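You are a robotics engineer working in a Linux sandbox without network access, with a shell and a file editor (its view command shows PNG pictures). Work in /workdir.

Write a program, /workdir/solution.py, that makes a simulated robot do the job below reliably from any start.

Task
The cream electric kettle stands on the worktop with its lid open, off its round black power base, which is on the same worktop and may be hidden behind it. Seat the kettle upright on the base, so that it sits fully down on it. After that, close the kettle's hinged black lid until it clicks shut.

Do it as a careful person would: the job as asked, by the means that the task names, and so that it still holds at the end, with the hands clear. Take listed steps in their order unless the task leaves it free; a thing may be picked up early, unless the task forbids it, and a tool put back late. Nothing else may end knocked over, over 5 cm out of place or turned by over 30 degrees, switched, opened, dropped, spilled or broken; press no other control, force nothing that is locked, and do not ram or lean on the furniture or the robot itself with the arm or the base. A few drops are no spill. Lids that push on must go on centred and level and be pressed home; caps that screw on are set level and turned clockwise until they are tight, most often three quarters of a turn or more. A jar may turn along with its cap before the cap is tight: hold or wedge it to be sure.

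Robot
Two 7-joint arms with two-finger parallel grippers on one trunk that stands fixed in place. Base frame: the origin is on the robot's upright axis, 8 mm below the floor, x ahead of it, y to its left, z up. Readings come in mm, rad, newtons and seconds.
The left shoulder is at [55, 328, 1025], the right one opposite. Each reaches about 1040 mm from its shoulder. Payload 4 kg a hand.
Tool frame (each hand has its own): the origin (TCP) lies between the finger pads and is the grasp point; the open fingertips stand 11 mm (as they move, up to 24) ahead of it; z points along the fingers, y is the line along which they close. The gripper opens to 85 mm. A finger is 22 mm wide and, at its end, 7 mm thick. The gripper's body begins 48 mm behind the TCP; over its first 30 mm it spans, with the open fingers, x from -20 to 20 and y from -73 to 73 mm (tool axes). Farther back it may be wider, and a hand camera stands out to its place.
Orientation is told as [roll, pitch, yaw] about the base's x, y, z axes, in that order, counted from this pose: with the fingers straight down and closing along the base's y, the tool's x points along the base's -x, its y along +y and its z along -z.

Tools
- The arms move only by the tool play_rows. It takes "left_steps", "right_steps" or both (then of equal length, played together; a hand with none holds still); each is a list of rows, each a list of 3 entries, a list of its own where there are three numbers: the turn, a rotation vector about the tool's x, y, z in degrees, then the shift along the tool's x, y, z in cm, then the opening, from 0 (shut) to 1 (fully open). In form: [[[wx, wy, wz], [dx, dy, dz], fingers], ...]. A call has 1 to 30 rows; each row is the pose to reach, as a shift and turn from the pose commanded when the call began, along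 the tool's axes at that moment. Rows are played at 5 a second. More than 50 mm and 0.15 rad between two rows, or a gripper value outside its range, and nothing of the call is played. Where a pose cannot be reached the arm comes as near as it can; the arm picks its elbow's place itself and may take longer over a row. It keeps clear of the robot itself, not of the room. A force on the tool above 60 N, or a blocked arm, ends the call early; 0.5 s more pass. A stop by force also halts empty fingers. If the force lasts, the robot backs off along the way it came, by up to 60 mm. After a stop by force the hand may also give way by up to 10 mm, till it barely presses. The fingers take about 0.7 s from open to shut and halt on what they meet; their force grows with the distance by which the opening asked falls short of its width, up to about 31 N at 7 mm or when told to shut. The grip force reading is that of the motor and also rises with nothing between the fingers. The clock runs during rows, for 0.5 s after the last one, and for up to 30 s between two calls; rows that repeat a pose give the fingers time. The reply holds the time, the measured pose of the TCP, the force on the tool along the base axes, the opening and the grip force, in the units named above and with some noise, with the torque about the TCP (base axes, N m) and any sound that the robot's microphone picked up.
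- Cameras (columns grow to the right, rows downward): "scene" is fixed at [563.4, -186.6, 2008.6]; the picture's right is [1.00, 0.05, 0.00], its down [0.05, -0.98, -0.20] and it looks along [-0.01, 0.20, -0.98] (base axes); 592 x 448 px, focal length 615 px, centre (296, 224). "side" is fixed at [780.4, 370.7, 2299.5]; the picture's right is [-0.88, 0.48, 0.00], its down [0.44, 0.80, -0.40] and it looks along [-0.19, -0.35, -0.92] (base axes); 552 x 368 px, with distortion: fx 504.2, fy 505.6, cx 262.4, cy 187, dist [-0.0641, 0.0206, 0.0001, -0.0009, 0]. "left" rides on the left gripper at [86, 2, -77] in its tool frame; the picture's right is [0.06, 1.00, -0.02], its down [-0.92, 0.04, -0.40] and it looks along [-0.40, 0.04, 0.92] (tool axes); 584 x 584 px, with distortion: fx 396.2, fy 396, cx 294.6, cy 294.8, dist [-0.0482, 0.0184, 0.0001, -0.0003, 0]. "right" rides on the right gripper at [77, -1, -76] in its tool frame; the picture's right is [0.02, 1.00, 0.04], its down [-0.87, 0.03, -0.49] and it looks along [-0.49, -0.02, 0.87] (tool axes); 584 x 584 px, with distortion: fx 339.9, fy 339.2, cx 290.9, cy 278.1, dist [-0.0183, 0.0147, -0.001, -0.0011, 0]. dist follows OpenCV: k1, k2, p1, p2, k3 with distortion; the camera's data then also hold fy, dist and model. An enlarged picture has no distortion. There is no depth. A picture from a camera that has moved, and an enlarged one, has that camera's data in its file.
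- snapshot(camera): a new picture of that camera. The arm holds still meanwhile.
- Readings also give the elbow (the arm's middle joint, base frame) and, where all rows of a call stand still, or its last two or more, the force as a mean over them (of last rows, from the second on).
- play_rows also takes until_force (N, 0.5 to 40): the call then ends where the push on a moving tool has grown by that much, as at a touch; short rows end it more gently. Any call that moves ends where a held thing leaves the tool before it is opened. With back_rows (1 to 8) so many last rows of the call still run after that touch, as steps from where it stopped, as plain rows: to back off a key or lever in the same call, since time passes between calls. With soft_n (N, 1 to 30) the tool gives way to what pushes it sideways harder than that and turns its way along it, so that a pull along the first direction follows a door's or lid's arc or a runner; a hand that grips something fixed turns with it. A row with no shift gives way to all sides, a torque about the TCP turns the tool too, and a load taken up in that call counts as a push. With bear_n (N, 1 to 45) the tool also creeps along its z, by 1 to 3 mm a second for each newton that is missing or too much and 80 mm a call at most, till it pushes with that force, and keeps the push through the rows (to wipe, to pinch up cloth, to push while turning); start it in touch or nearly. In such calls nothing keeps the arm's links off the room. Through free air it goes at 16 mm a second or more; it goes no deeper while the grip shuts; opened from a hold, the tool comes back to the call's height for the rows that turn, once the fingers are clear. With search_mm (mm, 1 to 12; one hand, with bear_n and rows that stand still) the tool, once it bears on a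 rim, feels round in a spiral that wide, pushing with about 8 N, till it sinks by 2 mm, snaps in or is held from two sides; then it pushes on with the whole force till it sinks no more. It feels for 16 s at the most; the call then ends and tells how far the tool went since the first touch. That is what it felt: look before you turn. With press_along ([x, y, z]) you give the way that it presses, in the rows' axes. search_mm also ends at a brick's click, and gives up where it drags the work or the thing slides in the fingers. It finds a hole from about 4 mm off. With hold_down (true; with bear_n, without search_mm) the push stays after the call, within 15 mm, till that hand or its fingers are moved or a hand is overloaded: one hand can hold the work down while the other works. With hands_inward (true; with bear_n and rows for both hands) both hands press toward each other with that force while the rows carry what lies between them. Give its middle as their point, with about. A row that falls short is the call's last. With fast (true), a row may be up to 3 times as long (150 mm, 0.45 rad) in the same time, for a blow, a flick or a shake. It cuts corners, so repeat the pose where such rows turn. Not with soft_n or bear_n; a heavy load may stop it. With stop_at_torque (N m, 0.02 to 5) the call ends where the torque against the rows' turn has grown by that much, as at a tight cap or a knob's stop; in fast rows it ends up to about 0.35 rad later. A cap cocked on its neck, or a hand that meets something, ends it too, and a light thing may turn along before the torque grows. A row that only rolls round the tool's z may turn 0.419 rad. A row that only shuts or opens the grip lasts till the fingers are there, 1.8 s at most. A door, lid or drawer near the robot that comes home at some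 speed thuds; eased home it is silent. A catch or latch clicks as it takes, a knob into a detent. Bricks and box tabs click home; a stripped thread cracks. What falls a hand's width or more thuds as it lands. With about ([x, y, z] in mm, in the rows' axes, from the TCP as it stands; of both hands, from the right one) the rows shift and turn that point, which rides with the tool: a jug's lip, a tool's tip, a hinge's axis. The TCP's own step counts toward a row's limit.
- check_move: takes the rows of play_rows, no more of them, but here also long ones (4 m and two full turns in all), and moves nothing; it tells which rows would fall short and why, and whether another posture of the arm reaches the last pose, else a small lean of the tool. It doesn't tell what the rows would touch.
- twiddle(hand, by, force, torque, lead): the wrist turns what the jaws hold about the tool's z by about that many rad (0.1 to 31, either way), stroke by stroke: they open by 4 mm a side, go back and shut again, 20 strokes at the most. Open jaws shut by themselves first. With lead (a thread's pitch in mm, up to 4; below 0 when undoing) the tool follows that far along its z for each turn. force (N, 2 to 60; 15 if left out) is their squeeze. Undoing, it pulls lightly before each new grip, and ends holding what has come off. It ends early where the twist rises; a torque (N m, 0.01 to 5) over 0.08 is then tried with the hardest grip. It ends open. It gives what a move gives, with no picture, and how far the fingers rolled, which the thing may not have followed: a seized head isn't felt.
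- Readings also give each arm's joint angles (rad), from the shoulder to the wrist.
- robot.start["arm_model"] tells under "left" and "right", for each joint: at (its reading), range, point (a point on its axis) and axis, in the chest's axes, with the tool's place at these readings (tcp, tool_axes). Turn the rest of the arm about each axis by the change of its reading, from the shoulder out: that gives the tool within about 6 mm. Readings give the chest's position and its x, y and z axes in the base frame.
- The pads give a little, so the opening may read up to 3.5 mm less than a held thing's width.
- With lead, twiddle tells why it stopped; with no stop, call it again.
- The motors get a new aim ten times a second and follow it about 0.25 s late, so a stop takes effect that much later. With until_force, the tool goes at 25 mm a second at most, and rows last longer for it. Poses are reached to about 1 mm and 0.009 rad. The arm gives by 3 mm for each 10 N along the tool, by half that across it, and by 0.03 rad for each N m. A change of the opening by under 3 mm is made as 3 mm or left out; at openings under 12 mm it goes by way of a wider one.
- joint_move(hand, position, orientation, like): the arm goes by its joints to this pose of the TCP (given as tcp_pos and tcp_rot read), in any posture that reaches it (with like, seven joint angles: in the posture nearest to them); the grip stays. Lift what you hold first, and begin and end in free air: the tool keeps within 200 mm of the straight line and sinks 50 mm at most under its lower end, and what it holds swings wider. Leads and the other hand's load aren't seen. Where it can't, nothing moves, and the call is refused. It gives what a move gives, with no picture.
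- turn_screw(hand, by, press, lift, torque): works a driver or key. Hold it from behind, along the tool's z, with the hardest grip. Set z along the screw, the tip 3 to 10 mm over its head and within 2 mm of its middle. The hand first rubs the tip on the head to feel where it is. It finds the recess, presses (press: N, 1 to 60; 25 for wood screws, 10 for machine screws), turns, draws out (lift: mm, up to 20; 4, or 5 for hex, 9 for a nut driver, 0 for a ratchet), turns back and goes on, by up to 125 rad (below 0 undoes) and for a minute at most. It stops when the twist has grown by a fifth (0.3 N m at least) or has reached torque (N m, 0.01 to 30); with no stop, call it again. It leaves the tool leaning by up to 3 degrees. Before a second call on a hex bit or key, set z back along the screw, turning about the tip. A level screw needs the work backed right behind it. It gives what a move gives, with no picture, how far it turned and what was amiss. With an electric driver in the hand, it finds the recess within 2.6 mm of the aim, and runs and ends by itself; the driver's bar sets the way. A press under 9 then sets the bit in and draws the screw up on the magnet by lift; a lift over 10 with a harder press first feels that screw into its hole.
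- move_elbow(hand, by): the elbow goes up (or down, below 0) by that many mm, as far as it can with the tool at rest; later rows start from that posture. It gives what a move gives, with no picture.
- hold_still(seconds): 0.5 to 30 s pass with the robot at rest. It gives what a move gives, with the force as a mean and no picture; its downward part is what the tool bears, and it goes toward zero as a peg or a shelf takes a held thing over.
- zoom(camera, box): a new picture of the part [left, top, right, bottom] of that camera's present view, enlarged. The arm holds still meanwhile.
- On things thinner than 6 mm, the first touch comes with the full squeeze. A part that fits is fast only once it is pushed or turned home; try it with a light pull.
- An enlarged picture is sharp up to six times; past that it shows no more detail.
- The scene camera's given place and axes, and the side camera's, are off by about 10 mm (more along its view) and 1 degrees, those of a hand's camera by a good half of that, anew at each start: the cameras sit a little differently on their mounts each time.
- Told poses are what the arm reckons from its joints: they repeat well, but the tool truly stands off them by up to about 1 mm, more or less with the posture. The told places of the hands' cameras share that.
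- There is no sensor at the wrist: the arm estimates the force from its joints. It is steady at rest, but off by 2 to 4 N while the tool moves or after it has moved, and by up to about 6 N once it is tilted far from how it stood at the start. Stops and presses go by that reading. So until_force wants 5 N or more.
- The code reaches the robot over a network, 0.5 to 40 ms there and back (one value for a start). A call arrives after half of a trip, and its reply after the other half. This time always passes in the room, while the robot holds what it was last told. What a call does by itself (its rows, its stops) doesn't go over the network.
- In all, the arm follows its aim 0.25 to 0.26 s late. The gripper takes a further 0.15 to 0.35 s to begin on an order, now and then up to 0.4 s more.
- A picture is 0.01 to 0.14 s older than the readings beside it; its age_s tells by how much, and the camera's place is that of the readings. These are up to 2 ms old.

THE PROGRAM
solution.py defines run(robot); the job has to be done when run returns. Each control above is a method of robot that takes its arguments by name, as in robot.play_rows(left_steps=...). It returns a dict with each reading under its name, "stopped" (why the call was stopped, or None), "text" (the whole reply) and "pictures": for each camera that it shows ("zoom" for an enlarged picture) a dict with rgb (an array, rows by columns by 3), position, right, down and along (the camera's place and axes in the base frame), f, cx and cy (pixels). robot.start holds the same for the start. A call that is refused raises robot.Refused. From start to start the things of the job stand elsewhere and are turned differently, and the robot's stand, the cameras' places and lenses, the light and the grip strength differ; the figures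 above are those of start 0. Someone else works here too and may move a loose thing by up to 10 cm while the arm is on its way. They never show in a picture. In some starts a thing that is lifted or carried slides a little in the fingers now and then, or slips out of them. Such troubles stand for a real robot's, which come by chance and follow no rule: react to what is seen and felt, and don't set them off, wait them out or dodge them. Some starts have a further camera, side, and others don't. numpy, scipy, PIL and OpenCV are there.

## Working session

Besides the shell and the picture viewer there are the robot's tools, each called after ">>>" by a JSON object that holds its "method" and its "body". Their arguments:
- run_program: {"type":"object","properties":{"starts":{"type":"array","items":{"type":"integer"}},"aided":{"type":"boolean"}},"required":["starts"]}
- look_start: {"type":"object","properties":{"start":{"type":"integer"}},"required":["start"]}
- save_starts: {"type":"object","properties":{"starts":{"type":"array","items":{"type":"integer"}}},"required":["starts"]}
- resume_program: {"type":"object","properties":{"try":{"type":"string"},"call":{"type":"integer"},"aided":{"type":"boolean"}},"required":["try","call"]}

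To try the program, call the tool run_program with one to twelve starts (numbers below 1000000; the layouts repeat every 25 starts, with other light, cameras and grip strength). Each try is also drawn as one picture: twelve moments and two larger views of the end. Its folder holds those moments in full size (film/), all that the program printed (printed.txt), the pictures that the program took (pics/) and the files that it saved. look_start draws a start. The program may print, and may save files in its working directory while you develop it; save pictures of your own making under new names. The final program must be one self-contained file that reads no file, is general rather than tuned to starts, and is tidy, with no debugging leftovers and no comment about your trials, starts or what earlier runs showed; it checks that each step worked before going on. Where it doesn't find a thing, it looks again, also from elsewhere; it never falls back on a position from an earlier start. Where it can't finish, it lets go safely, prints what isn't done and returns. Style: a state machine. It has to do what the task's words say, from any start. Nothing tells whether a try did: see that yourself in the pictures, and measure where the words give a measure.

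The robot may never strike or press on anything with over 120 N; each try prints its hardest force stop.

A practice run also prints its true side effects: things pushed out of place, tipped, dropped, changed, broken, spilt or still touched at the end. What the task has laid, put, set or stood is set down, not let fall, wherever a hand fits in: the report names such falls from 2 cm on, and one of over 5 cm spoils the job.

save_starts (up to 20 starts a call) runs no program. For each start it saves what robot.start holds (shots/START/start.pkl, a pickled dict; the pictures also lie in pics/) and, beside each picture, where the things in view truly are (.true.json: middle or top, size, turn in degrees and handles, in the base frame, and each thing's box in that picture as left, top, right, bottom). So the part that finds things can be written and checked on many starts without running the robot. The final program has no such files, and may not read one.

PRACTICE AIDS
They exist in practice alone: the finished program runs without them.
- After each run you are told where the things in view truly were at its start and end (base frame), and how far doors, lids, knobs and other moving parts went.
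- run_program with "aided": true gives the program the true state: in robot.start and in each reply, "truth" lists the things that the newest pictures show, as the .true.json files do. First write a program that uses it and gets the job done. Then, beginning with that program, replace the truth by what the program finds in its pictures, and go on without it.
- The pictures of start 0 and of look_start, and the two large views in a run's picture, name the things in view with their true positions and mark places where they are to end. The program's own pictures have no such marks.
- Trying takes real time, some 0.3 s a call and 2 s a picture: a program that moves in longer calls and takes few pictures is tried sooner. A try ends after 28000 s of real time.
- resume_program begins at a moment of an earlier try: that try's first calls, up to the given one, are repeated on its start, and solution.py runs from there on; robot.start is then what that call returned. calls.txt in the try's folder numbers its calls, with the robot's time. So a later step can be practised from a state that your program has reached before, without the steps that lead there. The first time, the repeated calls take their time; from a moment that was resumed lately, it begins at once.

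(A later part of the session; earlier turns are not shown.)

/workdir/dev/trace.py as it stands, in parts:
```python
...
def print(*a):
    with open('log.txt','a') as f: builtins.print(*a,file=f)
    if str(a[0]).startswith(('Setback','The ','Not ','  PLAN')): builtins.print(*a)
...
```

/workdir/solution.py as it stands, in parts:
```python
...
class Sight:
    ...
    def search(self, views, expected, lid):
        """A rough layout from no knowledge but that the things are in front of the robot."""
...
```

>>> {"method": "run_program", "body": {"starts": [819299,747811,407437,193791,384454,519183,804359,516442,996294,747533,83434,393669]}}

```text
start 819299: the program ran to its end; ended at 364 s after 241 calls; force stops 0; side effects: none; picture: runs/071_start819299/film.png
truly, at the start (base frame, mm): kettle middle [623.0, -48.0, 1014.0], turned -7.0 degrees; kettle base top [879.0, -80.0, 933.0], turned -2.0 degrees; kettle lid middle [645.0, -50.0, 1172.0], turned to 81.9 degrees (shut 0.0, open 82.0); towel warmer door middle [692.0, -482.0, 1115.0], turned to 0.0 degrees (shut 0.0, open 110.0); kettle switch middle [636.0, -146.0, 938.0], turned to 0.0 degrees (shut 0.0, open 14.0); sponge middle [657.0, 145.0, 932.0]
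truly, at the end (base frame, mm): kettle middle [859.0, -56.0, 1030.0], turned 132.0 degrees; kettle base top [879.0, -80.0, 933.0], turned -2.0 degrees; kettle lid middle [877.0, -77.0, 1131.0], turned to -0.0 degrees (shut 0.0, open 82.0); towel warmer door middle [692.0, -482.0, 1115.0], turned to 0.0 degrees (shut 0.0, open 110.0); sponge middle [657.0, 145.0, 932.0]
truly, parts that move: kettle lid turns from 0 (shut) to 82 (open) degrees: 81.9 at the start, -0 to 81.9 on the way, -0 at the end; towel warmer door turns from 0 (shut) to 110 (open) degrees: 0 at the start, 0 to 0 on the way, 0 at the end; kettle switch turns from 0 (shut) to 14 (open) degrees: 0 at the start, 0 to 0 on the way, 0 at the end; tap spout turns from 0 (shut) to 60 (open) degrees: 0 at the start, 0 to 0 on the way, 0 at the end; soap dispenser pump slides from 0 (shut) to 13 (open) mm: -0 at the start, -0 to -0 on the way, -0 at the end
The kettle is seated on its base.
The lid is shut.

start 747811: the program ran to its end; ended at 242 s after 138 calls; force stops 0; side effects: none; picture: runs/071_start747811/film.png
truly, at the start (base frame, mm): kettle middle [574.0, 3.0, 1011.0], turned -151.0 degrees; kettle base top [853.0, -27.0, 929.0], turned -2.0 degrees; kettle lid middle [555.0, -8.0, 1169.0], turned to 82.0 degrees (shut 0.0, open 82.0); towel warmer door middle [669.0, -431.0, 1112.0], turned to 0.0 degrees (shut 0.0, open 110.0); sponge middle [566.0, 188.0, 929.0]; towel warmer switch middle [665.0, -580.0, 947.0], turned to -7.0 degrees (shut -7.0, open 7.0); kettle switch middle [507.0, 76.0, 935.0], turned to 0.0 degrees (shut 0.0, open 14.0); top right counter drawer middle [686.0, -459.0, 791.0], slid to 0.0 (shut 0.0, open 475.0)
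truly, at the end (base frame, mm): kettle middle [828.0, -44.0, 1027.0], turned -147.0 degrees; kettle lid middle [851.0, -30.0, 1127.0], turned to -0.0 degrees (shut 0.0, open 82.0); towel warmer door middle [669.0, -431.0, 1112.0], turned to 0.0 degrees (shut 0.0, open 110.0); sponge middle [566.0, 188.0, 929.0]
truly, parts that move: kettle lid turns from 0 (shut) to 82 (open) degrees: 82 at the start, -0 to 82 on the way, -0 at the end; towel warmer door turns from 0 (shut) to 110 (open) degrees: 0 at the start, 0 to 0 on the way, 0 at the end; towel warmer switch turns from -7 (shut) to 7 (open) degrees: -7 at the start, -7 to -7 on the way, -7 at the end; kettle switch turns from 0 (shut) to 14 (open) degrees: 0 at the start, 0 to 0 on the way, 0 at the end; top right counter drawer slides from 0 (shut) to 475 (open) mm: 0 at the start, 0 to 0 on the way, 0 at the end; soap dispenser pump slides from 0 (shut) to 12 (open) mm: -0 at the start, -0 to -0 on the way, -0 at the end
The kettle is seated on its base.
The lid is shut.

start 407437: the program ran to its end; ended at 264 s after 179 calls; force stops 0; side effects: none; picture: runs/071_start407437/film.png
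truly, at the start (base frame, mm): kettle middle [625.0, 57.0, 1000.0], turned 165.0 degrees; kettle base top [914.0, 51.0, 919.0], turned 56.0 degrees; kettle lid middle [604.0, 62.0, 1159.0], turned to 82.0 degrees (shut 0.0, open 82.0); towel warmer door middle [702.0, -372.0, 1102.0], turned to 0.0 degrees (shut 0.0, open 110.0); sponge middle [548.0, 289.0, 919.0]; kettle switch middle [627.0, 157.0, 925.0], turned to -0.0 degrees (shut 0.0, open 14.0); dish cloth middle [859.0, -369.0, 1243.0], its own corners [[723.0, -235.0, 1244.0], [724.0, -496.0, 1244.0], [987.0, -498.0, 1244.0], [986.0, -238.0, 1245.0]], 100% lying open; top right counter drawer middle [721.0, -399.0, 781.0], slid to 0.0 (shut 0.0, open 475.0)
truly, at the end (base frame, mm): kettle middle [884.0, 47.0, 1016.0], turned -175.0 degrees; kettle base top [914.0, 51.0, 919.0], turned 56.0 degrees; kettle lid middle [912.0, 49.0, 1117.0], turned to -0.0 degrees (shut 0.0, open 82.0); towel warmer door middle [702.0, -372.0, 1102.0], turned to 0.0 degrees (shut 0.0, open 110.0); sponge middle [548.0, 289.0, 919.0]; dish cloth middle [859.0, -369.0, 1243.0], its own corners [[723.0, -235.0, 1244.0], [724.0, -496.0, 1244.0], [987.0, -498.0, 1244.0], [986.0, -238.0, 1245.0]], 100% lying open
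truly, parts that move: kettle lid turns from 0 (shut) to 82 (open) degrees: 82 at the start, -0 to 82 on the way, -0 at the end; towel warmer door turns from 0 (shut) to 110 (open) degrees: 0 at the start, 0 to 0 on the way, 0 at the end; kettle switch turns from 0 (shut) to 14 (open) degrees: -0 at the start, -0 to -0 on the way, 0 at the end; top right counter drawer slides from 0 (shut) to 475 (open) mm: 0 at the start, 0 to 0 on the way, 0 at the end; tap spout turns from 0 (shut) to 60 (open) degrees: 0 at the start, 0 to 0 on the way, 0 at the end; soap dispenser pump slides from 0 (shut) to 13 (open) mm: -0 at the start, -0 to -0 on the way, -0 at the end
The kettle is seated on its base.
The lid is shut.

start 193791: the program ran to its end; ended at 526 s after 323 calls; force stops 0; side effects: none; picture: runs/071_start193791/film.png
truly, at the start (base frame, mm): kettle middle [632.0, -90.0, 998.0], turned 8.0 degrees; kettle base top [956.0, -119.0, 917.0], turned 16.0 degrees; kettle lid middle [654.0, -87.0, 1156.0], turned to 82.0 degrees (shut 0.0, open 82.0); towel warmer door middle [628.0, -500.0, 1099.0], turned to 0.0 degrees (shut 0.0, open 110.0); sponge middle [548.0, 161.0, 916.0]; kettle switch middle [669.0, -183.0, 922.0], turned to -0.0 degrees (shut 0.0, open 14.0); towel warmer switch middle [612.0, -649.0, 934.0], turned to -7.0 degrees (shut -7.0, open 7.0)
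truly, at the end (base frame, mm): kettle middle [935.0, -96.0, 1014.0], turned 132.0 degrees; kettle base top [956.0, -119.0, 917.0], turned 16.0 degrees; kettle lid middle [953.0, -117.0, 1115.0], turned to -0.0 degrees (shut 0.0, open 82.0); towel warmer door middle [628.0, -500.0, 1099.0], turned to 0.0 degrees (shut 0.0, open 110.0); sponge middle [548.0, 161.0, 916.0]; dish cloth middle [783.0, -518.0, 1241.0], its own corners [[665.0, -368.0, 1241.0], [633.0, -626.0, 1242.0], [894.0, -661.0, 1241.0], [926.0, -403.0, 1243.0]], 100% lying open
truly, parts that move: kettle lid turns from 0 (shut) to 82 (open) degrees: 82 at the start, -0 to 82 on the way, -0 at the end; towel warmer door turns from 0 (shut) to 110 (open) degrees: 0 at the start, 0 to 0 on the way, 0 at the end; kettle switch turns from 0 (shut) to 14 (open) degrees: -0 at the start, -0 to -0 on the way, 0 at the end; towel warmer switch turns from -7 (shut) to 7 (open) degrees: -7 at the start, -7 to -7 on the way, -7 at the end; tap spout turns from 0 (shut) to 60 (open) degrees: 0 at the start, 0 to 0 on the way, 0 at the end; soap dispenser pump slides from 0 (shut) to 14 (open) mm: -0 at the start, -0 to -0 on the way, -0 at the end
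Setback in carry: the kettle slid too far in the hand
The kettle is seated on its base.
The lid is shut.

start 384454: the program ran to its end; ended at 259 s after 183 calls; force stops 0; side effects: none; picture: runs/071_start384454/film.png
truly, at the start (base frame, mm): kettle middle [581.0, 1.0, 1001.0], turned -165.0 degrees; kettle base top [846.0, -22.0, 919.0], turned 1.0 degrees; kettle lid middle [560.0, -6.0, 1159.0], turned to 82.0 degrees (shut 0.0, open 82.0); sponge middle [541.0, 171.0, 919.0]; towel warmer door middle [680.0, -434.0, 1102.0], turned to 0.0 degrees (shut 0.0, open 110.0); kettle switch middle [533.0, 88.0, 925.0], turned to 0.0 degrees (shut 0.0, open 14.0)
truly, at the end (base frame, mm): kettle middle [815.0, -31.0, 1017.0], turned -165.0 degrees; kettle base top [846.0, -22.0, 919.0], turned 1.0 degrees; kettle lid middle [842.0, -24.0, 1118.0], turned to -0.0 degrees (shut 0.0, open 82.0); towel warmer door middle [680.0, -434.0, 1102.0], turned to 0.0 degrees (shut 0.0, open 110.0); sponge middle [541.0, 171.0, 919.0]; dish cloth middle [837.0, -432.0, 1244.0], its own corners [[701.0, -298.0, 1244.0], [701.0, -558.0, 1244.0], [964.0, -561.0, 1244.0], [964.0, -301.0, 1246.0]], 100% lying open
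truly, parts that move: kettle lid turns from 0 (shut) to 82 (open) degrees: 82 at the start, -0 to 82 on the way, -0 at the end; towel warmer door turns from 0 (shut) to 110 (open) degrees: 0 at the start, 0 to 0 on the way, 0 at the end; kettle switch turns from 0 (shut) to 14 (open) degrees: 0 at the start, 0 to 0 on the way, 0 at the end; tap spout turns from 0 (shut) to 60 (open) degrees: 0 at the start, 0 to 0 on the way, 0 at the end; soap dispenser pump slides from 0 (shut) to 13 (open) mm: -0 at the start, -0 to -0 on the way, -0 at the end
The kettle is seated on its base.
The lid is shut.

start 519183: the program ran to its end; ended at 245 s after 170 calls; force stops 0; side effects: none; picture: runs/071_start519183/film.png
truly, at the start (base frame, mm): kettle middle [579.0, -15.0, 1005.0], turned 166.0 degrees; kettle base top [850.0, -46.0, 924.0], turned -4.0 degrees; kettle lid middle [558.0, -11.0, 1163.0], turned to 82.0 degrees (shut 0.0, open 82.0); towel warmer door middle [649.0, -442.0, 1106.0], turned to 0.0 degrees (shut 0.0, open 110.0); sponge middle [599.0, 182.0, 923.0]; kettle switch middle [579.0, 84.0, 929.0], turned to -0.0 degrees (shut 0.0, open 14.0); towel warmer switch middle [639.0, -591.0, 941.0], turned to -7.0 degrees (shut -7.0, open 7.0)
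truly, at the end (base frame, mm): kettle middle [823.0, -50.0, 1021.0], turned -173.0 degrees; kettle base top [850.0, -46.0, 924.0], turned -4.0 degrees; kettle lid middle [851.0, -47.0, 1122.0], turned to -0.0 degrees (shut 0.0, open 82.0); towel warmer door middle [649.0, -442.0, 1106.0], turned to 0.0 degrees (shut 0.0, open 110.0); sponge middle [599.0, 182.0, 923.0]; dish cloth middle [805.0, -454.0, 1248.0], its own corners [[681.0, -308.0, 1248.0], [660.0, -568.0, 1248.0], [921.0, -593.0, 1248.0], [943.0, -334.0, 1250.0]], 100% lying open
truly, parts that move: kettle lid turns from 0 (shut) to 82 (open) degrees: 82 at the start, -0 to 82 on the way, -0 at the end; towel warmer door turns from 0 (shut) to 110 (open) degrees: 0 at the start, 0 to 0 on the way, 0 at the end; kettle switch turns from 0 (shut) to 14 (open) degrees: -0 at the start, -0 to -0 on the way, 0 at the end; towel warmer switch turns from -7 (shut) to 7 (open) degrees: -7 at the start, -7 to -7 on the way, -7 at the end; soap dispenser pump slides from 0 (shut) to 13 (open) mm: -0 at the start, -0 to -0 on the way, -0 at the end
The kettle is seated on its base.
The lid is shut.

start 804359: the program ran to its end; ended at 377 s after 251 calls; force stops 0; side effects: none; picture: runs/071_start804359/film.png
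truly, at the start (base frame, mm): kettle middle [678.0, -47.0, 1018.0], turned -10.0 degrees; kettle base top [911.0, -56.0, 936.0], turned -79.0 degrees; kettle lid middle [700.0, -50.0, 1176.0], turned to 82.0 degrees (shut 0.0, open 82.0); sponge middle [561.0, 149.0, 936.0]; towel warmer door middle [711.0, -463.0, 1119.0], turned to 0.0 degrees (shut 0.0, open 110.0); kettle switch middle [686.0, -146.0, 942.0], turned to 0.0 degrees (shut 0.0, open 14.0)
truly, at the end (base frame, mm): kettle middle [890.0, -32.0, 1034.0], turned 132.0 degrees; kettle base top [911.0, -56.0, 936.0], turned -79.0 degrees; kettle lid middle [908.0, -53.0, 1135.0], turned to -0.0 degrees (shut 0.0, open 82.0); towel warmer door middle [711.0, -463.0, 1119.0], turned to 0.0 degrees (shut 0.0, open 110.0); sponge middle [561.0, 149.0, 936.0]
truly, parts that move: kettle lid turns from 0 (shut) to 82 (open) degrees: 82 at the start, -0 to 82 on the way, -0 at the end; towel warmer door turns from 0 (shut) to 110 (open) degrees: 0 at the start, 0 to 0 on the way, 0 at the end; kettle switch turns from 0 (shut) to 14 (open) degrees: 0 at the start, 0 to 0 on the way, 0 at the end; tap spout turns from 0 (shut) to 60 (open) degrees: 0 at the start, 0 to 0 on the way, 0 at the end; soap dispenser pump slides from 0 (shut) to 14 (open) mm: -0 at the start, -0 to -0 on the way, -0 at the end
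The kettle is seated on its base.
The lid is shut.

start 516442: the program ran to its end; ended at 285 s after 203 calls; force stops 0; side effects: none; picture: runs/071_start516442/film.png
truly, at the start (base frame, mm): kettle middle [648.0, 74.0, 1008.0], turned 25.0 degrees; kettle base top [900.0, 84.0, 926.0], turned 165.0 degrees; kettle lid middle [667.0, 84.0, 1166.0], turned to 82.0 degrees (shut 0.0, open 82.0); sponge middle [543.0, 294.0, 926.0]; towel warmer door middle [733.0, -350.0, 1109.0], turned to 0.0 degrees (shut 0.0, open 110.0); towel warmer switch middle [749.0, -498.0, 944.0], turned to -7.0 degrees (shut -7.0, open 7.0)
truly, at the end (base frame, mm): kettle middle [868.0, 117.0, 1024.0], turned 141.0 degrees; kettle base top [888.0, 99.0, 926.0], turned 157.0 degrees; kettle lid middle [889.0, 99.0, 1124.0], turned to -0.0 degrees (shut 0.0, open 82.0); towel warmer door middle [733.0, -350.0, 1109.0], turned to 0.0 degrees (shut 0.0, open 110.0); sponge middle [543.0, 294.0, 926.0]
truly, parts that move: kettle lid turns from 0 (shut) to 82 (open) degrees: 82 at the start, -0 to 82 on the way, -0 at the end; towel warmer door turns from 0 (shut) to 110 (open) degrees: 0 at the start, 0 to 0 on the way, 0 at the end; towel warmer switch turns from -7 (shut) to 7 (open) degrees: -7 at the start, -7 to -7 on the way, -7 at the end; tap spout turns from 0 (shut) to 60 (open) degrees: 0 at the start, 0 to 0 on the way, 0 at the end; kettle switch turns from 0 (shut) to 14 (open) degrees: -0 at the start, -0 to -0 on the way, 0 at the end; soap dispenser pump slides from 0 (shut) to 13 (open) mm: -0 at the start, -0 to -0 on the way, -0 at the end
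The kettle is seated on its base.
The lid is shut.

start 996294: the program ran to its end; ended at 244 s after 155 calls; force stops 0; side effects: none; picture: runs/071_start996294/film.png
truly, at the start (base frame, mm): kettle middle [586.0, 73.0, 1000.0], turned 10.0 degrees; kettle base top [831.0, 103.0, 919.0], turned 6.0 degrees; kettle lid middle [607.0, 77.0, 1159.0], turned to 82.0 degrees (shut 0.0, open 82.0); towel warmer door middle [700.0, -321.0, 1102.0], turned to 0.0 degrees (shut 0.0, open 110.0); sponge middle [584.0, 294.0, 919.0]; towel warmer switch middle [716.0, -470.0, 937.0], turned to -7.0 degrees (shut -7.0, open 7.0); dish cloth middle [856.0, -306.0, 1243.0], its own corners [[710.0, -184.0, 1244.0], [732.0, -443.0, 1244.0], [994.0, -424.0, 1244.0], [972.0, -165.0, 1245.0]], 100% lying open; kettle switch middle [626.0, -18.0, 925.0], turned to 0.0 degrees (shut 0.0, open 14.0); top right counter drawer middle [722.0, -347.0, 781.0], slid to 0.0 (shut 0.0, open 475.0)
truly, at the end (base frame, mm): kettle middle [808.0, 123.0, 1016.0], turned 141.0 degrees; kettle base top [831.0, 103.0, 919.0], turned 6.0 degrees; kettle lid middle [829.0, 105.0, 1117.0], turned to -0.0 degrees (shut 0.0, open 82.0); towel warmer door middle [700.0, -321.0, 1102.0], turned to 0.0 degrees (shut 0.0, open 110.0); sponge middle [584.0, 294.0, 919.0]; dish cloth middle [856.0, -306.0, 1243.0], its own corners [[710.0, -184.0, 1244.0], [732.0, -443.0, 1244.0], [994.0, -424.0, 1244.0], [972.0, -165.0, 1245.0]], 100% lying open
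truly, parts that move: kettle lid turns from 0 (shut) to 82 (open) degrees: 82 at the start, -0 to 82 on the way, -0 at the end; towel warmer door turns from 0 (shut) to 110 (open) degrees: 0 at the start, 0 to 0 on the way, 0 at the end; towel warmer switch turns from -7 (shut) to 7 (open) degrees: -7 at the start, -7 to -7 on the way, -7 at the end; kettle switch turns from 0 (shut) to 14 (open) degrees: 0 at the start, 0 to 0 on the way, 0 at the end; top right counter drawer slides from 0 (shut) to 475 (open) mm: 0 at the start, 0 to 0 on the way, 0 at the end; tap spout turns from 0 (shut) to 60 (open) degrees: 0 at the start, 0 to 0 on the way, 0 at the end; soap dispenser pump slides from 0 (shut) to 13 (open) mm: -0 at the start, -0 to -0 on the way, -0 at the end
The kettle is seated on its base.
The lid is shut.

start 747533: the program ran to its end; ended at 249 s after 171 calls; force stops 0; side effects: none; picture: runs/071_start747533/film.png
truly, at the start (base frame, mm): kettle middle [579.0, -15.0, 1005.0], turned 166.0 degrees; kettle base top [850.0, -46.0, 924.0], turned -4.0 degrees; kettle lid middle [558.0, -11.0, 1163.0], turned to 82.0 degrees (shut 0.0, open 82.0); towel warmer door middle [649.0, -442.0, 1106.0], turned to 0.0 degrees (shut 0.0, open 110.0); sponge middle [599.0, 182.0, 923.0]; kettle switch middle [579.0, 84.0, 929.0], turned to -0.0 degrees (shut 0.0, open 14.0)
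truly, at the end (base frame, mm): kettle middle [819.0, -50.0, 1021.0], turned -174.0 degrees; kettle base top [850.0, -46.0, 924.0], turned -4.0 degrees; kettle lid middle [847.0, -47.0, 1122.0], turned to -0.0 degrees (shut 0.0, open 82.0); towel warmer door middle [649.0, -442.0, 1106.0], turned to 0.0 degrees (shut 0.0, open 110.0); sponge middle [599.0, 182.0, 923.0]; dish cloth middle [805.0, -454.0, 1248.0], its own corners [[681.0, -308.0, 1248.0], [660.0, -568.0, 1248.0], [921.0, -593.0, 1248.0], [943.0, -334.0, 1250.0]], 100% lying open
truly, parts that move: kettle lid turns from 0 (shut) to 82 (open) degrees: 82 at the start, -0 to 82 on the way, -0 at the end; towel warmer door turns from 0 (shut) to 110 (open) degrees: 0 at the start, 0 to 0 on the way, 0 at the end; kettle switch turns from 0 (shut) to 14 (open) degrees: -0 at the start, -0 to -0 on the way, 0 at the end; soap dispenser pump slides from 0 (shut) to 13 (open) mm: -0 at the start, -0 to -0 on the way, -0 at the end
The kettle is seated on its base.
The lid is shut.

start 83434: the program ran to its end; ended at 348 s after 243 calls; force stops 0; side effects: none; picture: runs/071_start83434/film.png
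truly, at the start (base frame, mm): kettle middle [678.0, -47.0, 1018.0], turned -10.0 degrees; kettle base top [911.0, -56.0, 936.0], turned -79.0 degrees; kettle lid middle [700.0, -50.0, 1176.0], turned to 82.0 degrees (shut 0.0, open 82.0); towel warmer door middle [711.0, -463.0, 1119.0], turned to 0.0 degrees (shut 0.0, open 110.0); kettle switch middle [686.0, -146.0, 942.0], turned to 0.0 degrees (shut 0.0, open 14.0); sponge middle [561.0, 149.0, 936.0]; towel warmer switch middle [711.0, -612.0, 954.0], turned to -7.0 degrees (shut -7.0, open 7.0); dish cloth middle [867.0, -464.0, 1261.0], its own corners [[734.0, -327.0, 1261.0], [730.0, -587.0, 1261.0], [993.0, -595.0, 1261.0], [997.0, -335.0, 1263.0]], 100% lying open; top right counter drawer middle [729.0, -490.0, 798.0], slid to 0.0 (shut 0.0, open 475.0)
truly, at the end (base frame, mm): kettle middle [891.0, -32.0, 1034.0], turned 132.0 degrees; kettle base top [911.0, -56.0, 936.0], turned -79.0 degrees; kettle lid middle [910.0, -53.0, 1135.0], turned to -0.0 degrees (shut 0.0, open 82.0); towel warmer door middle [711.0, -463.0, 1119.0], turned to 0.0 degrees (shut 0.0, open 110.0); sponge middle [561.0, 149.0, 936.0]
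truly, parts that move: kettle lid turns from 0 (shut) to 82 (open) degrees: 82 at the start, -0 to 82 on the way, -0 at the end; towel warmer door turns from 0 (shut) to 110 (open) degrees: 0 at the start, 0 to 0 on the way, 0 at the end; kettle switch turns from 0 (shut) to 14 (open) degrees: 0 at the start, 0 to 0 on the way, 0 at the end; towel warmer switch turns from -7 (shut) to 7 (open) degrees: -7 at the start, -7 to -7 on the way, -7 at the end; top right counter drawer slides from 0 (shut) to 475 (open) mm: 0 at the start, 0 to 0 on the way, 0 at the end; soap dispenser pump slides from 0 (shut) to 14 (open) mm: -0 at the start, -0 to -0 on the way, -0 at the end
The kettle is seated on its base.
The lid is shut.

start 393669: the program ran to its end; ended at 237 s after 137 calls; force stops 0; side effects: none; picture: runs/071_start393669/film.png
truly, at the start (base frame, mm): kettle middle [586.0, 73.0, 1000.0], turned 10.0 degrees; kettle base top [831.0, 103.0, 919.0], turned 6.0 degrees; kettle lid middle [607.0, 77.0, 1159.0], turned to 82.0 degrees (shut 0.0, open 82.0); towel warmer door middle [700.0, -321.0, 1102.0], turned to 0.0 degrees (shut 0.0, open 110.0); sponge middle [584.0, 294.0, 919.0]; towel warmer switch middle [716.0, -470.0, 937.0], turned to -7.0 degrees (shut -7.0, open 7.0); dish cloth middle [856.0, -306.0, 1243.0], its own corners [[710.0, -184.0, 1244.0], [732.0, -443.0, 1244.0], [994.0, -424.0, 1244.0], [972.0, -165.0, 1245.0]], 100% lying open; kettle switch middle [626.0, -18.0, 925.0], turned to 0.0 degrees (shut 0.0, open 14.0); top right counter drawer middle [722.0, -347.0, 781.0], slid to 0.0 (shut 0.0, open 475.0)
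truly, at the end (base frame, mm): kettle middle [808.0, 124.0, 1016.0], turned 141.0 degrees; kettle base top [831.0, 103.0, 919.0], turned 6.0 degrees; kettle lid middle [830.0, 106.0, 1117.0], turned to -0.0 degrees (shut 0.0, open 82.0); towel warmer door middle [700.0, -321.0, 1102.0], turned to 0.0 degrees (shut 0.0, open 110.0); sponge middle [584.0, 294.0, 919.0]; dish cloth middle [856.0, -306.0, 1243.0], its own corners [[710.0, -184.0, 1244.0], [732.0, -443.0, 1244.0], [994.0, -424.0, 1244.0], [972.0, -165.0, 1245.0]], 100% lying open
truly, parts that move: kettle lid turns from 0 (shut) to 82 (open) degrees: 82 at the start, -0 to 82 on the way, -0 at the end; towel warmer door turns from 0 (shut) to 110 (open) degrees: 0 at the start, 0 to 0 on the way, 0 at the end; towel warmer switch turns from -7 (shut) to 7 (open) degrees: -7 at the start, -7 to -7 on the way, -7 at the end; kettle switch turns from 0 (shut) to 14 (open) degrees: 0 at the start, 0 to 0 on the way, 0 at the end; top right counter drawer slides from 0 (shut) to 475 (open) mm: 0 at the start, 0 to 0 on the way, 0 at the end; soap dispenser pump slides from 0 (shut) to 13 (open) mm: -0 at the start, -0 to -0 on the way, -0 at the end
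The kettle is seated on its base.
The lid is shut.
```

View /workdir/runs/071_start193791/film.png

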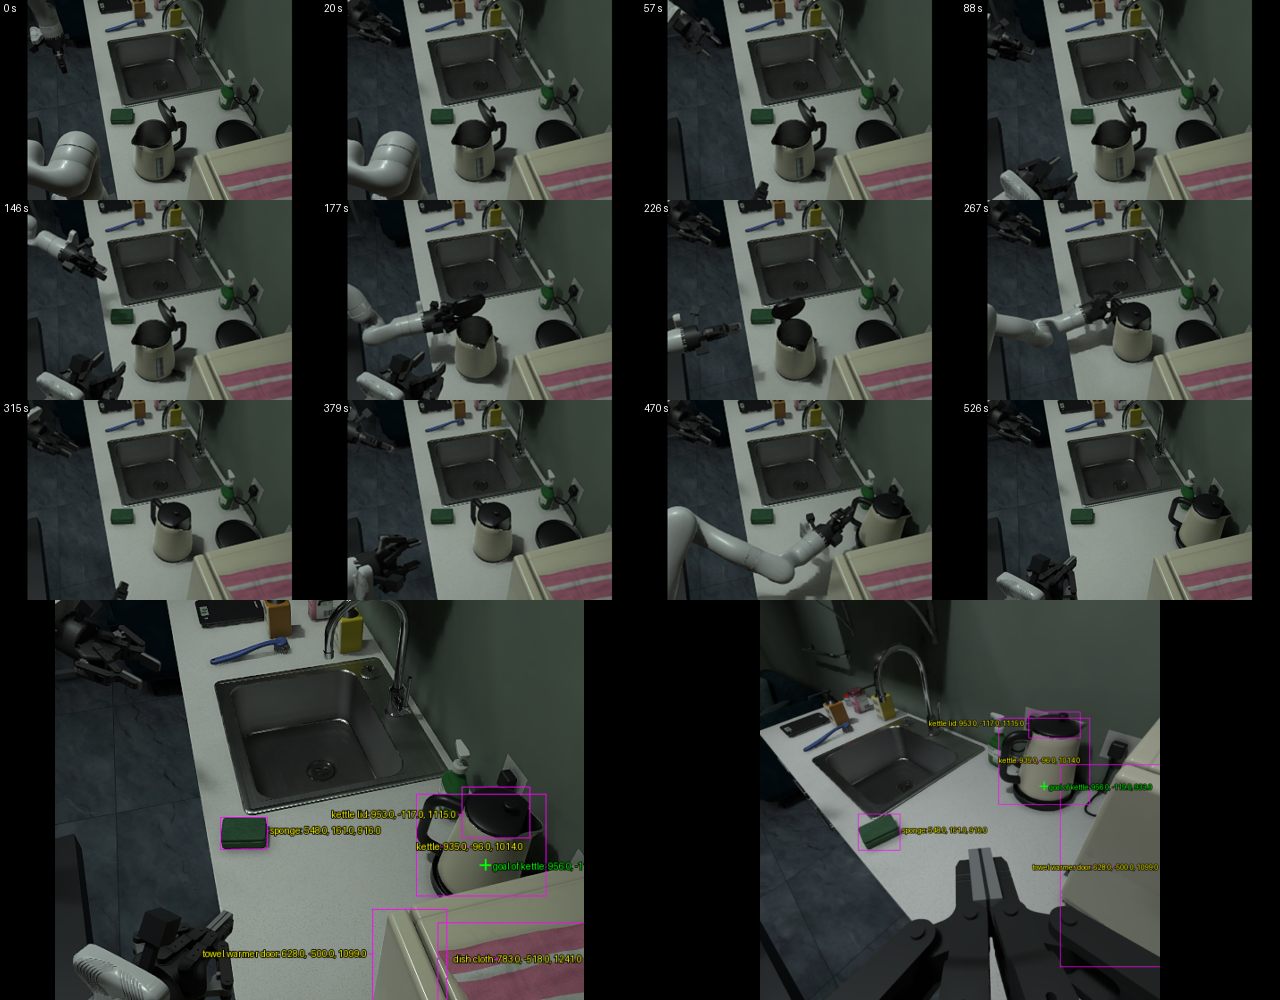

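View /workdir/runs/064_start998369/film.png

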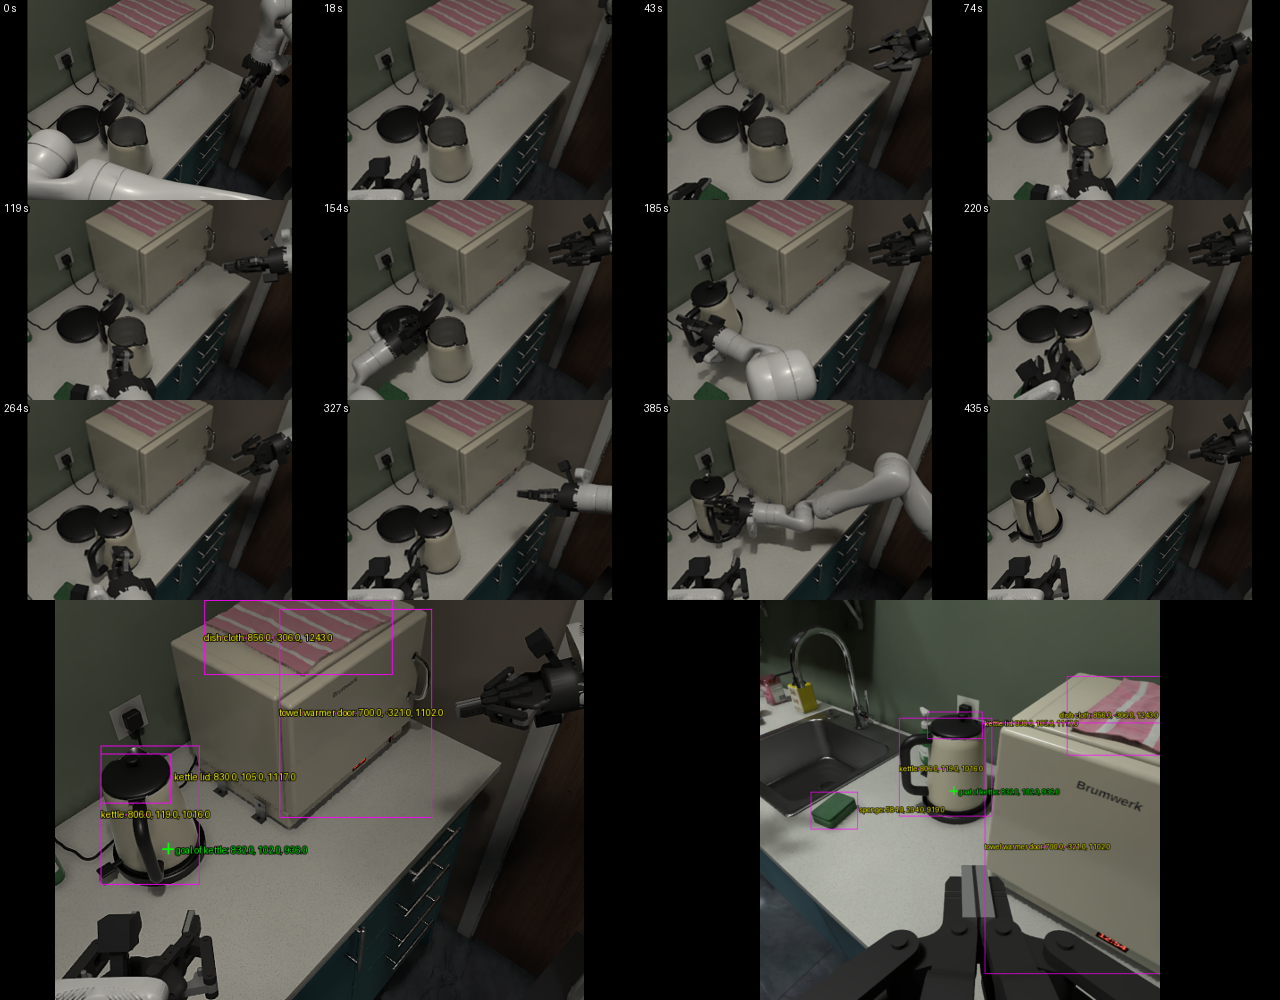

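```bash
cd /workdir && cmp solution.py runs/071_start393669/solution.py && echo "solution.py is what ran" && python3 - <<'EOF'
import glob,re
for d in sorted(sum([glob.glob('runs/%s_*'%r) for r in ('063','064','071')],[])):
    s=''.join(l.split()[3][0] for l in open(d+'/calls.txt') if l[0].isdigit())
    s=re.sub('j+','j',re.sub('z+','z',s)); s=re.sub('(jz)+','J',s)
    print(d[5:].ljust(16),s[-44:], 'tipped by hand' if re.search('pJppzpJp{2,}z',s) else 'NO TIP', open(d+'/printed.txt').read().count('Setback'))
EOF
```

```text
solution.py is what ran
063_start100351  pzppppzpzpzpzpzpzjpzjpzjpzppppzjpJppzpJpppzJ tipped by hand 0
063_start103829  pjppJpJpzpzppppzpzpzpzpzpzpzpzppppzpJpppzJ NO TIP 0
063_start12288   zpzpzpzpzjpzpzpzpzpzpzpzpzppppzjpJppzpJpppzJ tipped by hand 0
063_start205922  JpJpzpzppppzpzpzpzpzpzpzpzppppzjpJppzpJpppzJ tipped by hand 0
063_start295534  JpzpzppppzpzpzpzpzjpzpzpzppppzjpJppzpJppppzJ tipped by hand 0
063_start393102  ppzpzpzpzpzpzpzpzjpzpzjpzppppzjpJppzpJppppzJ tipped by hand 0
063_start412818  ppppzpzpzpzpzpzpzjpzpzjpzppppzjpJppzpJppppzJ tipped by hand 0
063_start50634   JpzpzppppzpzpzpzpzjpzpzpzppppzjpJppzpJppppzJ tipped by hand 0
063_start697287  JpzpzppppzpzpzpzpzjpzpzpzppppzjpJppzpJppppzJ tipped by hand 0
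063_start803595  pzpzppppzpzpzpzpzpzpzpzpzppppzjpJppzpJppppzJ tipped by hand 0
063_start872841  pzppppzpzpzpzpzpzjpzpzpzpzppppzjpJppzpJpppzJ tipped by hand 0
063_start945200  pjpJpJpzpzppppzpzpzpzpzpzpzppppzpJppzpJpppzJ tipped by hand 0
064_start129997  zpzppppzpzpzpzpzpzpzpzpzppppzjpJppzpJpppppzJ tipped by hand 0
064_start254315  zppppzpzpzpzpzpzjpzpzpzpzjpzpzpzpzpppppppzJj NO TIP 1
064_start258684  pzpzppppzpzpzpzpzpzjpzpzpzppppzjpJppzpJpppzJ tipped by hand 0
064_start28897   JpJpzpzppppzpzpzpzpzpzpzpzppppzjpJppzpJpppzJ tipped by hand 0
064_start452957  ppJpJpzpzppppzpzpzpzpzpzpzppppzpJppzpJppppzJ tipped by hand 0
064_start480023  pJpzpzppppzpzpzpzpzjpzpzpzppppzpJppzpJppppzJ tipped by hand 0
064_start731740  pppzpzpzpzpzpzpzjpzpzpzpzpzjpzpzpzpppppppzJj NO TIP 1
064_start773631  jpJpJpzpzppppzpzpzpzpzpzpzppppzpJppzpJppppzJ tipped by hand 0
064_start780037  pzpzppppzpzpzpzpzjpzpzpzppppzjpJppzpJpppppzJ tipped by hand 0
064_start80536   jpJpJpzpzppppzpzpzpzpzpzpzppppzpJppzpJppppzJ tipped by hand 0
064_start810333  jpJpJpzpzppppzpzpzpzpzpzpzppppzpJppzpJppppzJ tipped by hand 0
064_start998369  ppzJpJpzpzppppzpzpzpzpzpzpzpzpzppppzpJppppzJ NO TIP 1
071_start193791  pzJpJpzpzppppzpzpzpzpzjpzpzpzppppzjpJpppppzJ NO TIP 1
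071_start384454  JpzpzppppzpzpzpzpzpzpzpzpzppppzpJppzpJppppzJ tipped by hand 0
071_start393669  pJpJpzpzppppzpzpzpzpzpzpzpzppppzpJppzpJpppzJ tipped by hand 0
071_start407437  JpzpzppppzpzpzpzpzjpzpzpzppppzjpJppzpJppppzJ tipped by hand 0
071_start516442  zpzpzpzjpzpzpzpzpzpzpzpzpzppppzjpJppzpJpppzJ tipped by hand 0
071_start519183  jpJpJpzpzppppzpzpzpzpzpzpzppppzpJppzpJppppzJ tipped by hand 0
071_start747533  JpJpJpzpzppppzpzpzpzpzpzpzppppzpJppzpJppppzJ tipped by hand 0
071_start747811  jppJpJpzpzppppzpzpzpzpzpzpzppppzpJppzpJpppzJ tipped by hand 0
071_start804359  JpzpzppppzpzpzpzpzjpzpzpzppppzjpJppzpJppppzJ tipped by hand 0
071_start819299  JpzpzppppzpzpzpzpzpzpzpzpzppppzpJppzpJppppzJ tipped by hand 0
071_start83434   zpzppppzpzpzpzpzpzjpzpzpzppppzjpJppzpJppppzJ tipped by hand 0
071_start996294  jppJpJpzpzppppzpzpzpzpzpzpzpzpzppppzpJppppzJ NO TIP 0
```

```bash
cd /workdir && python3 -c "
import cv2,numpy as np
cv2.imwrite('pics/m.png',np.vstack([cv2.imread('runs/%s/film.png'%r)[200:600] for r in ('063_start103829','071_start996294')]))"
```

```text
(no output)
```

View /workdir/pics/m.png

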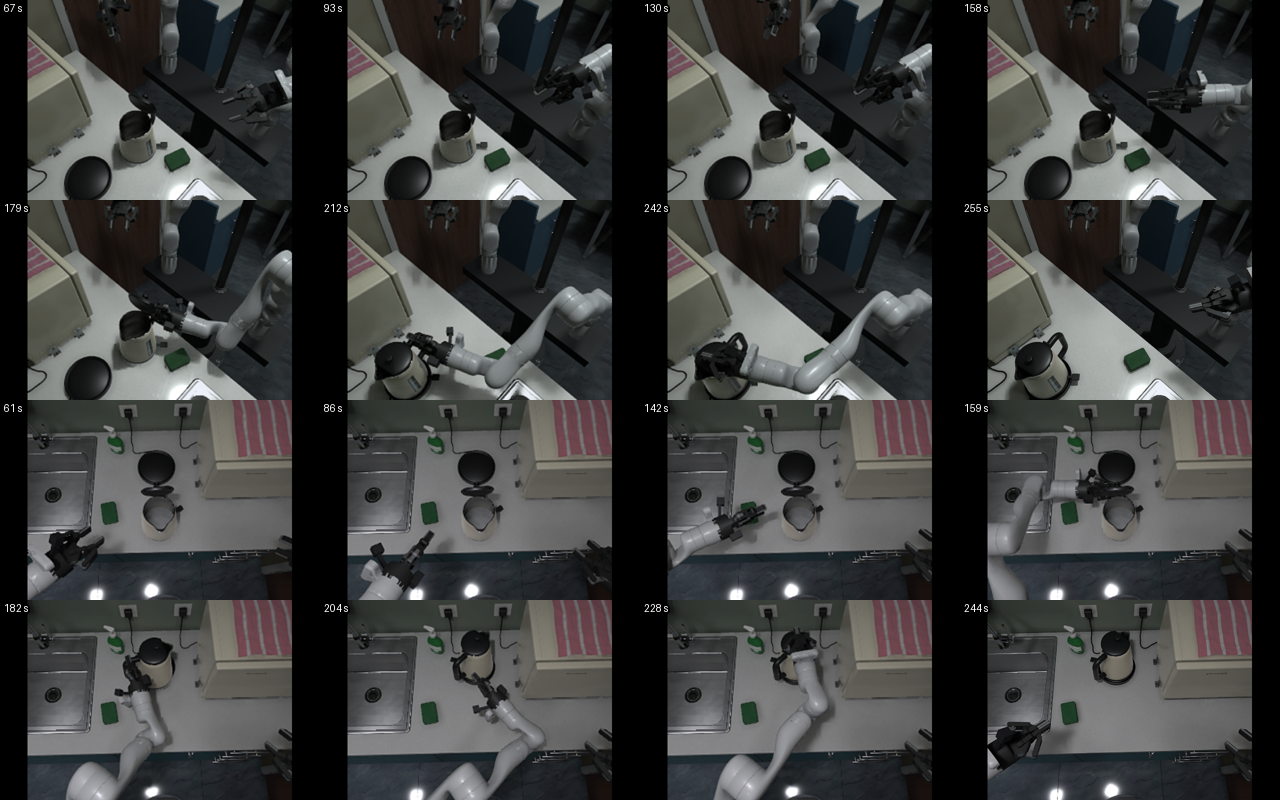

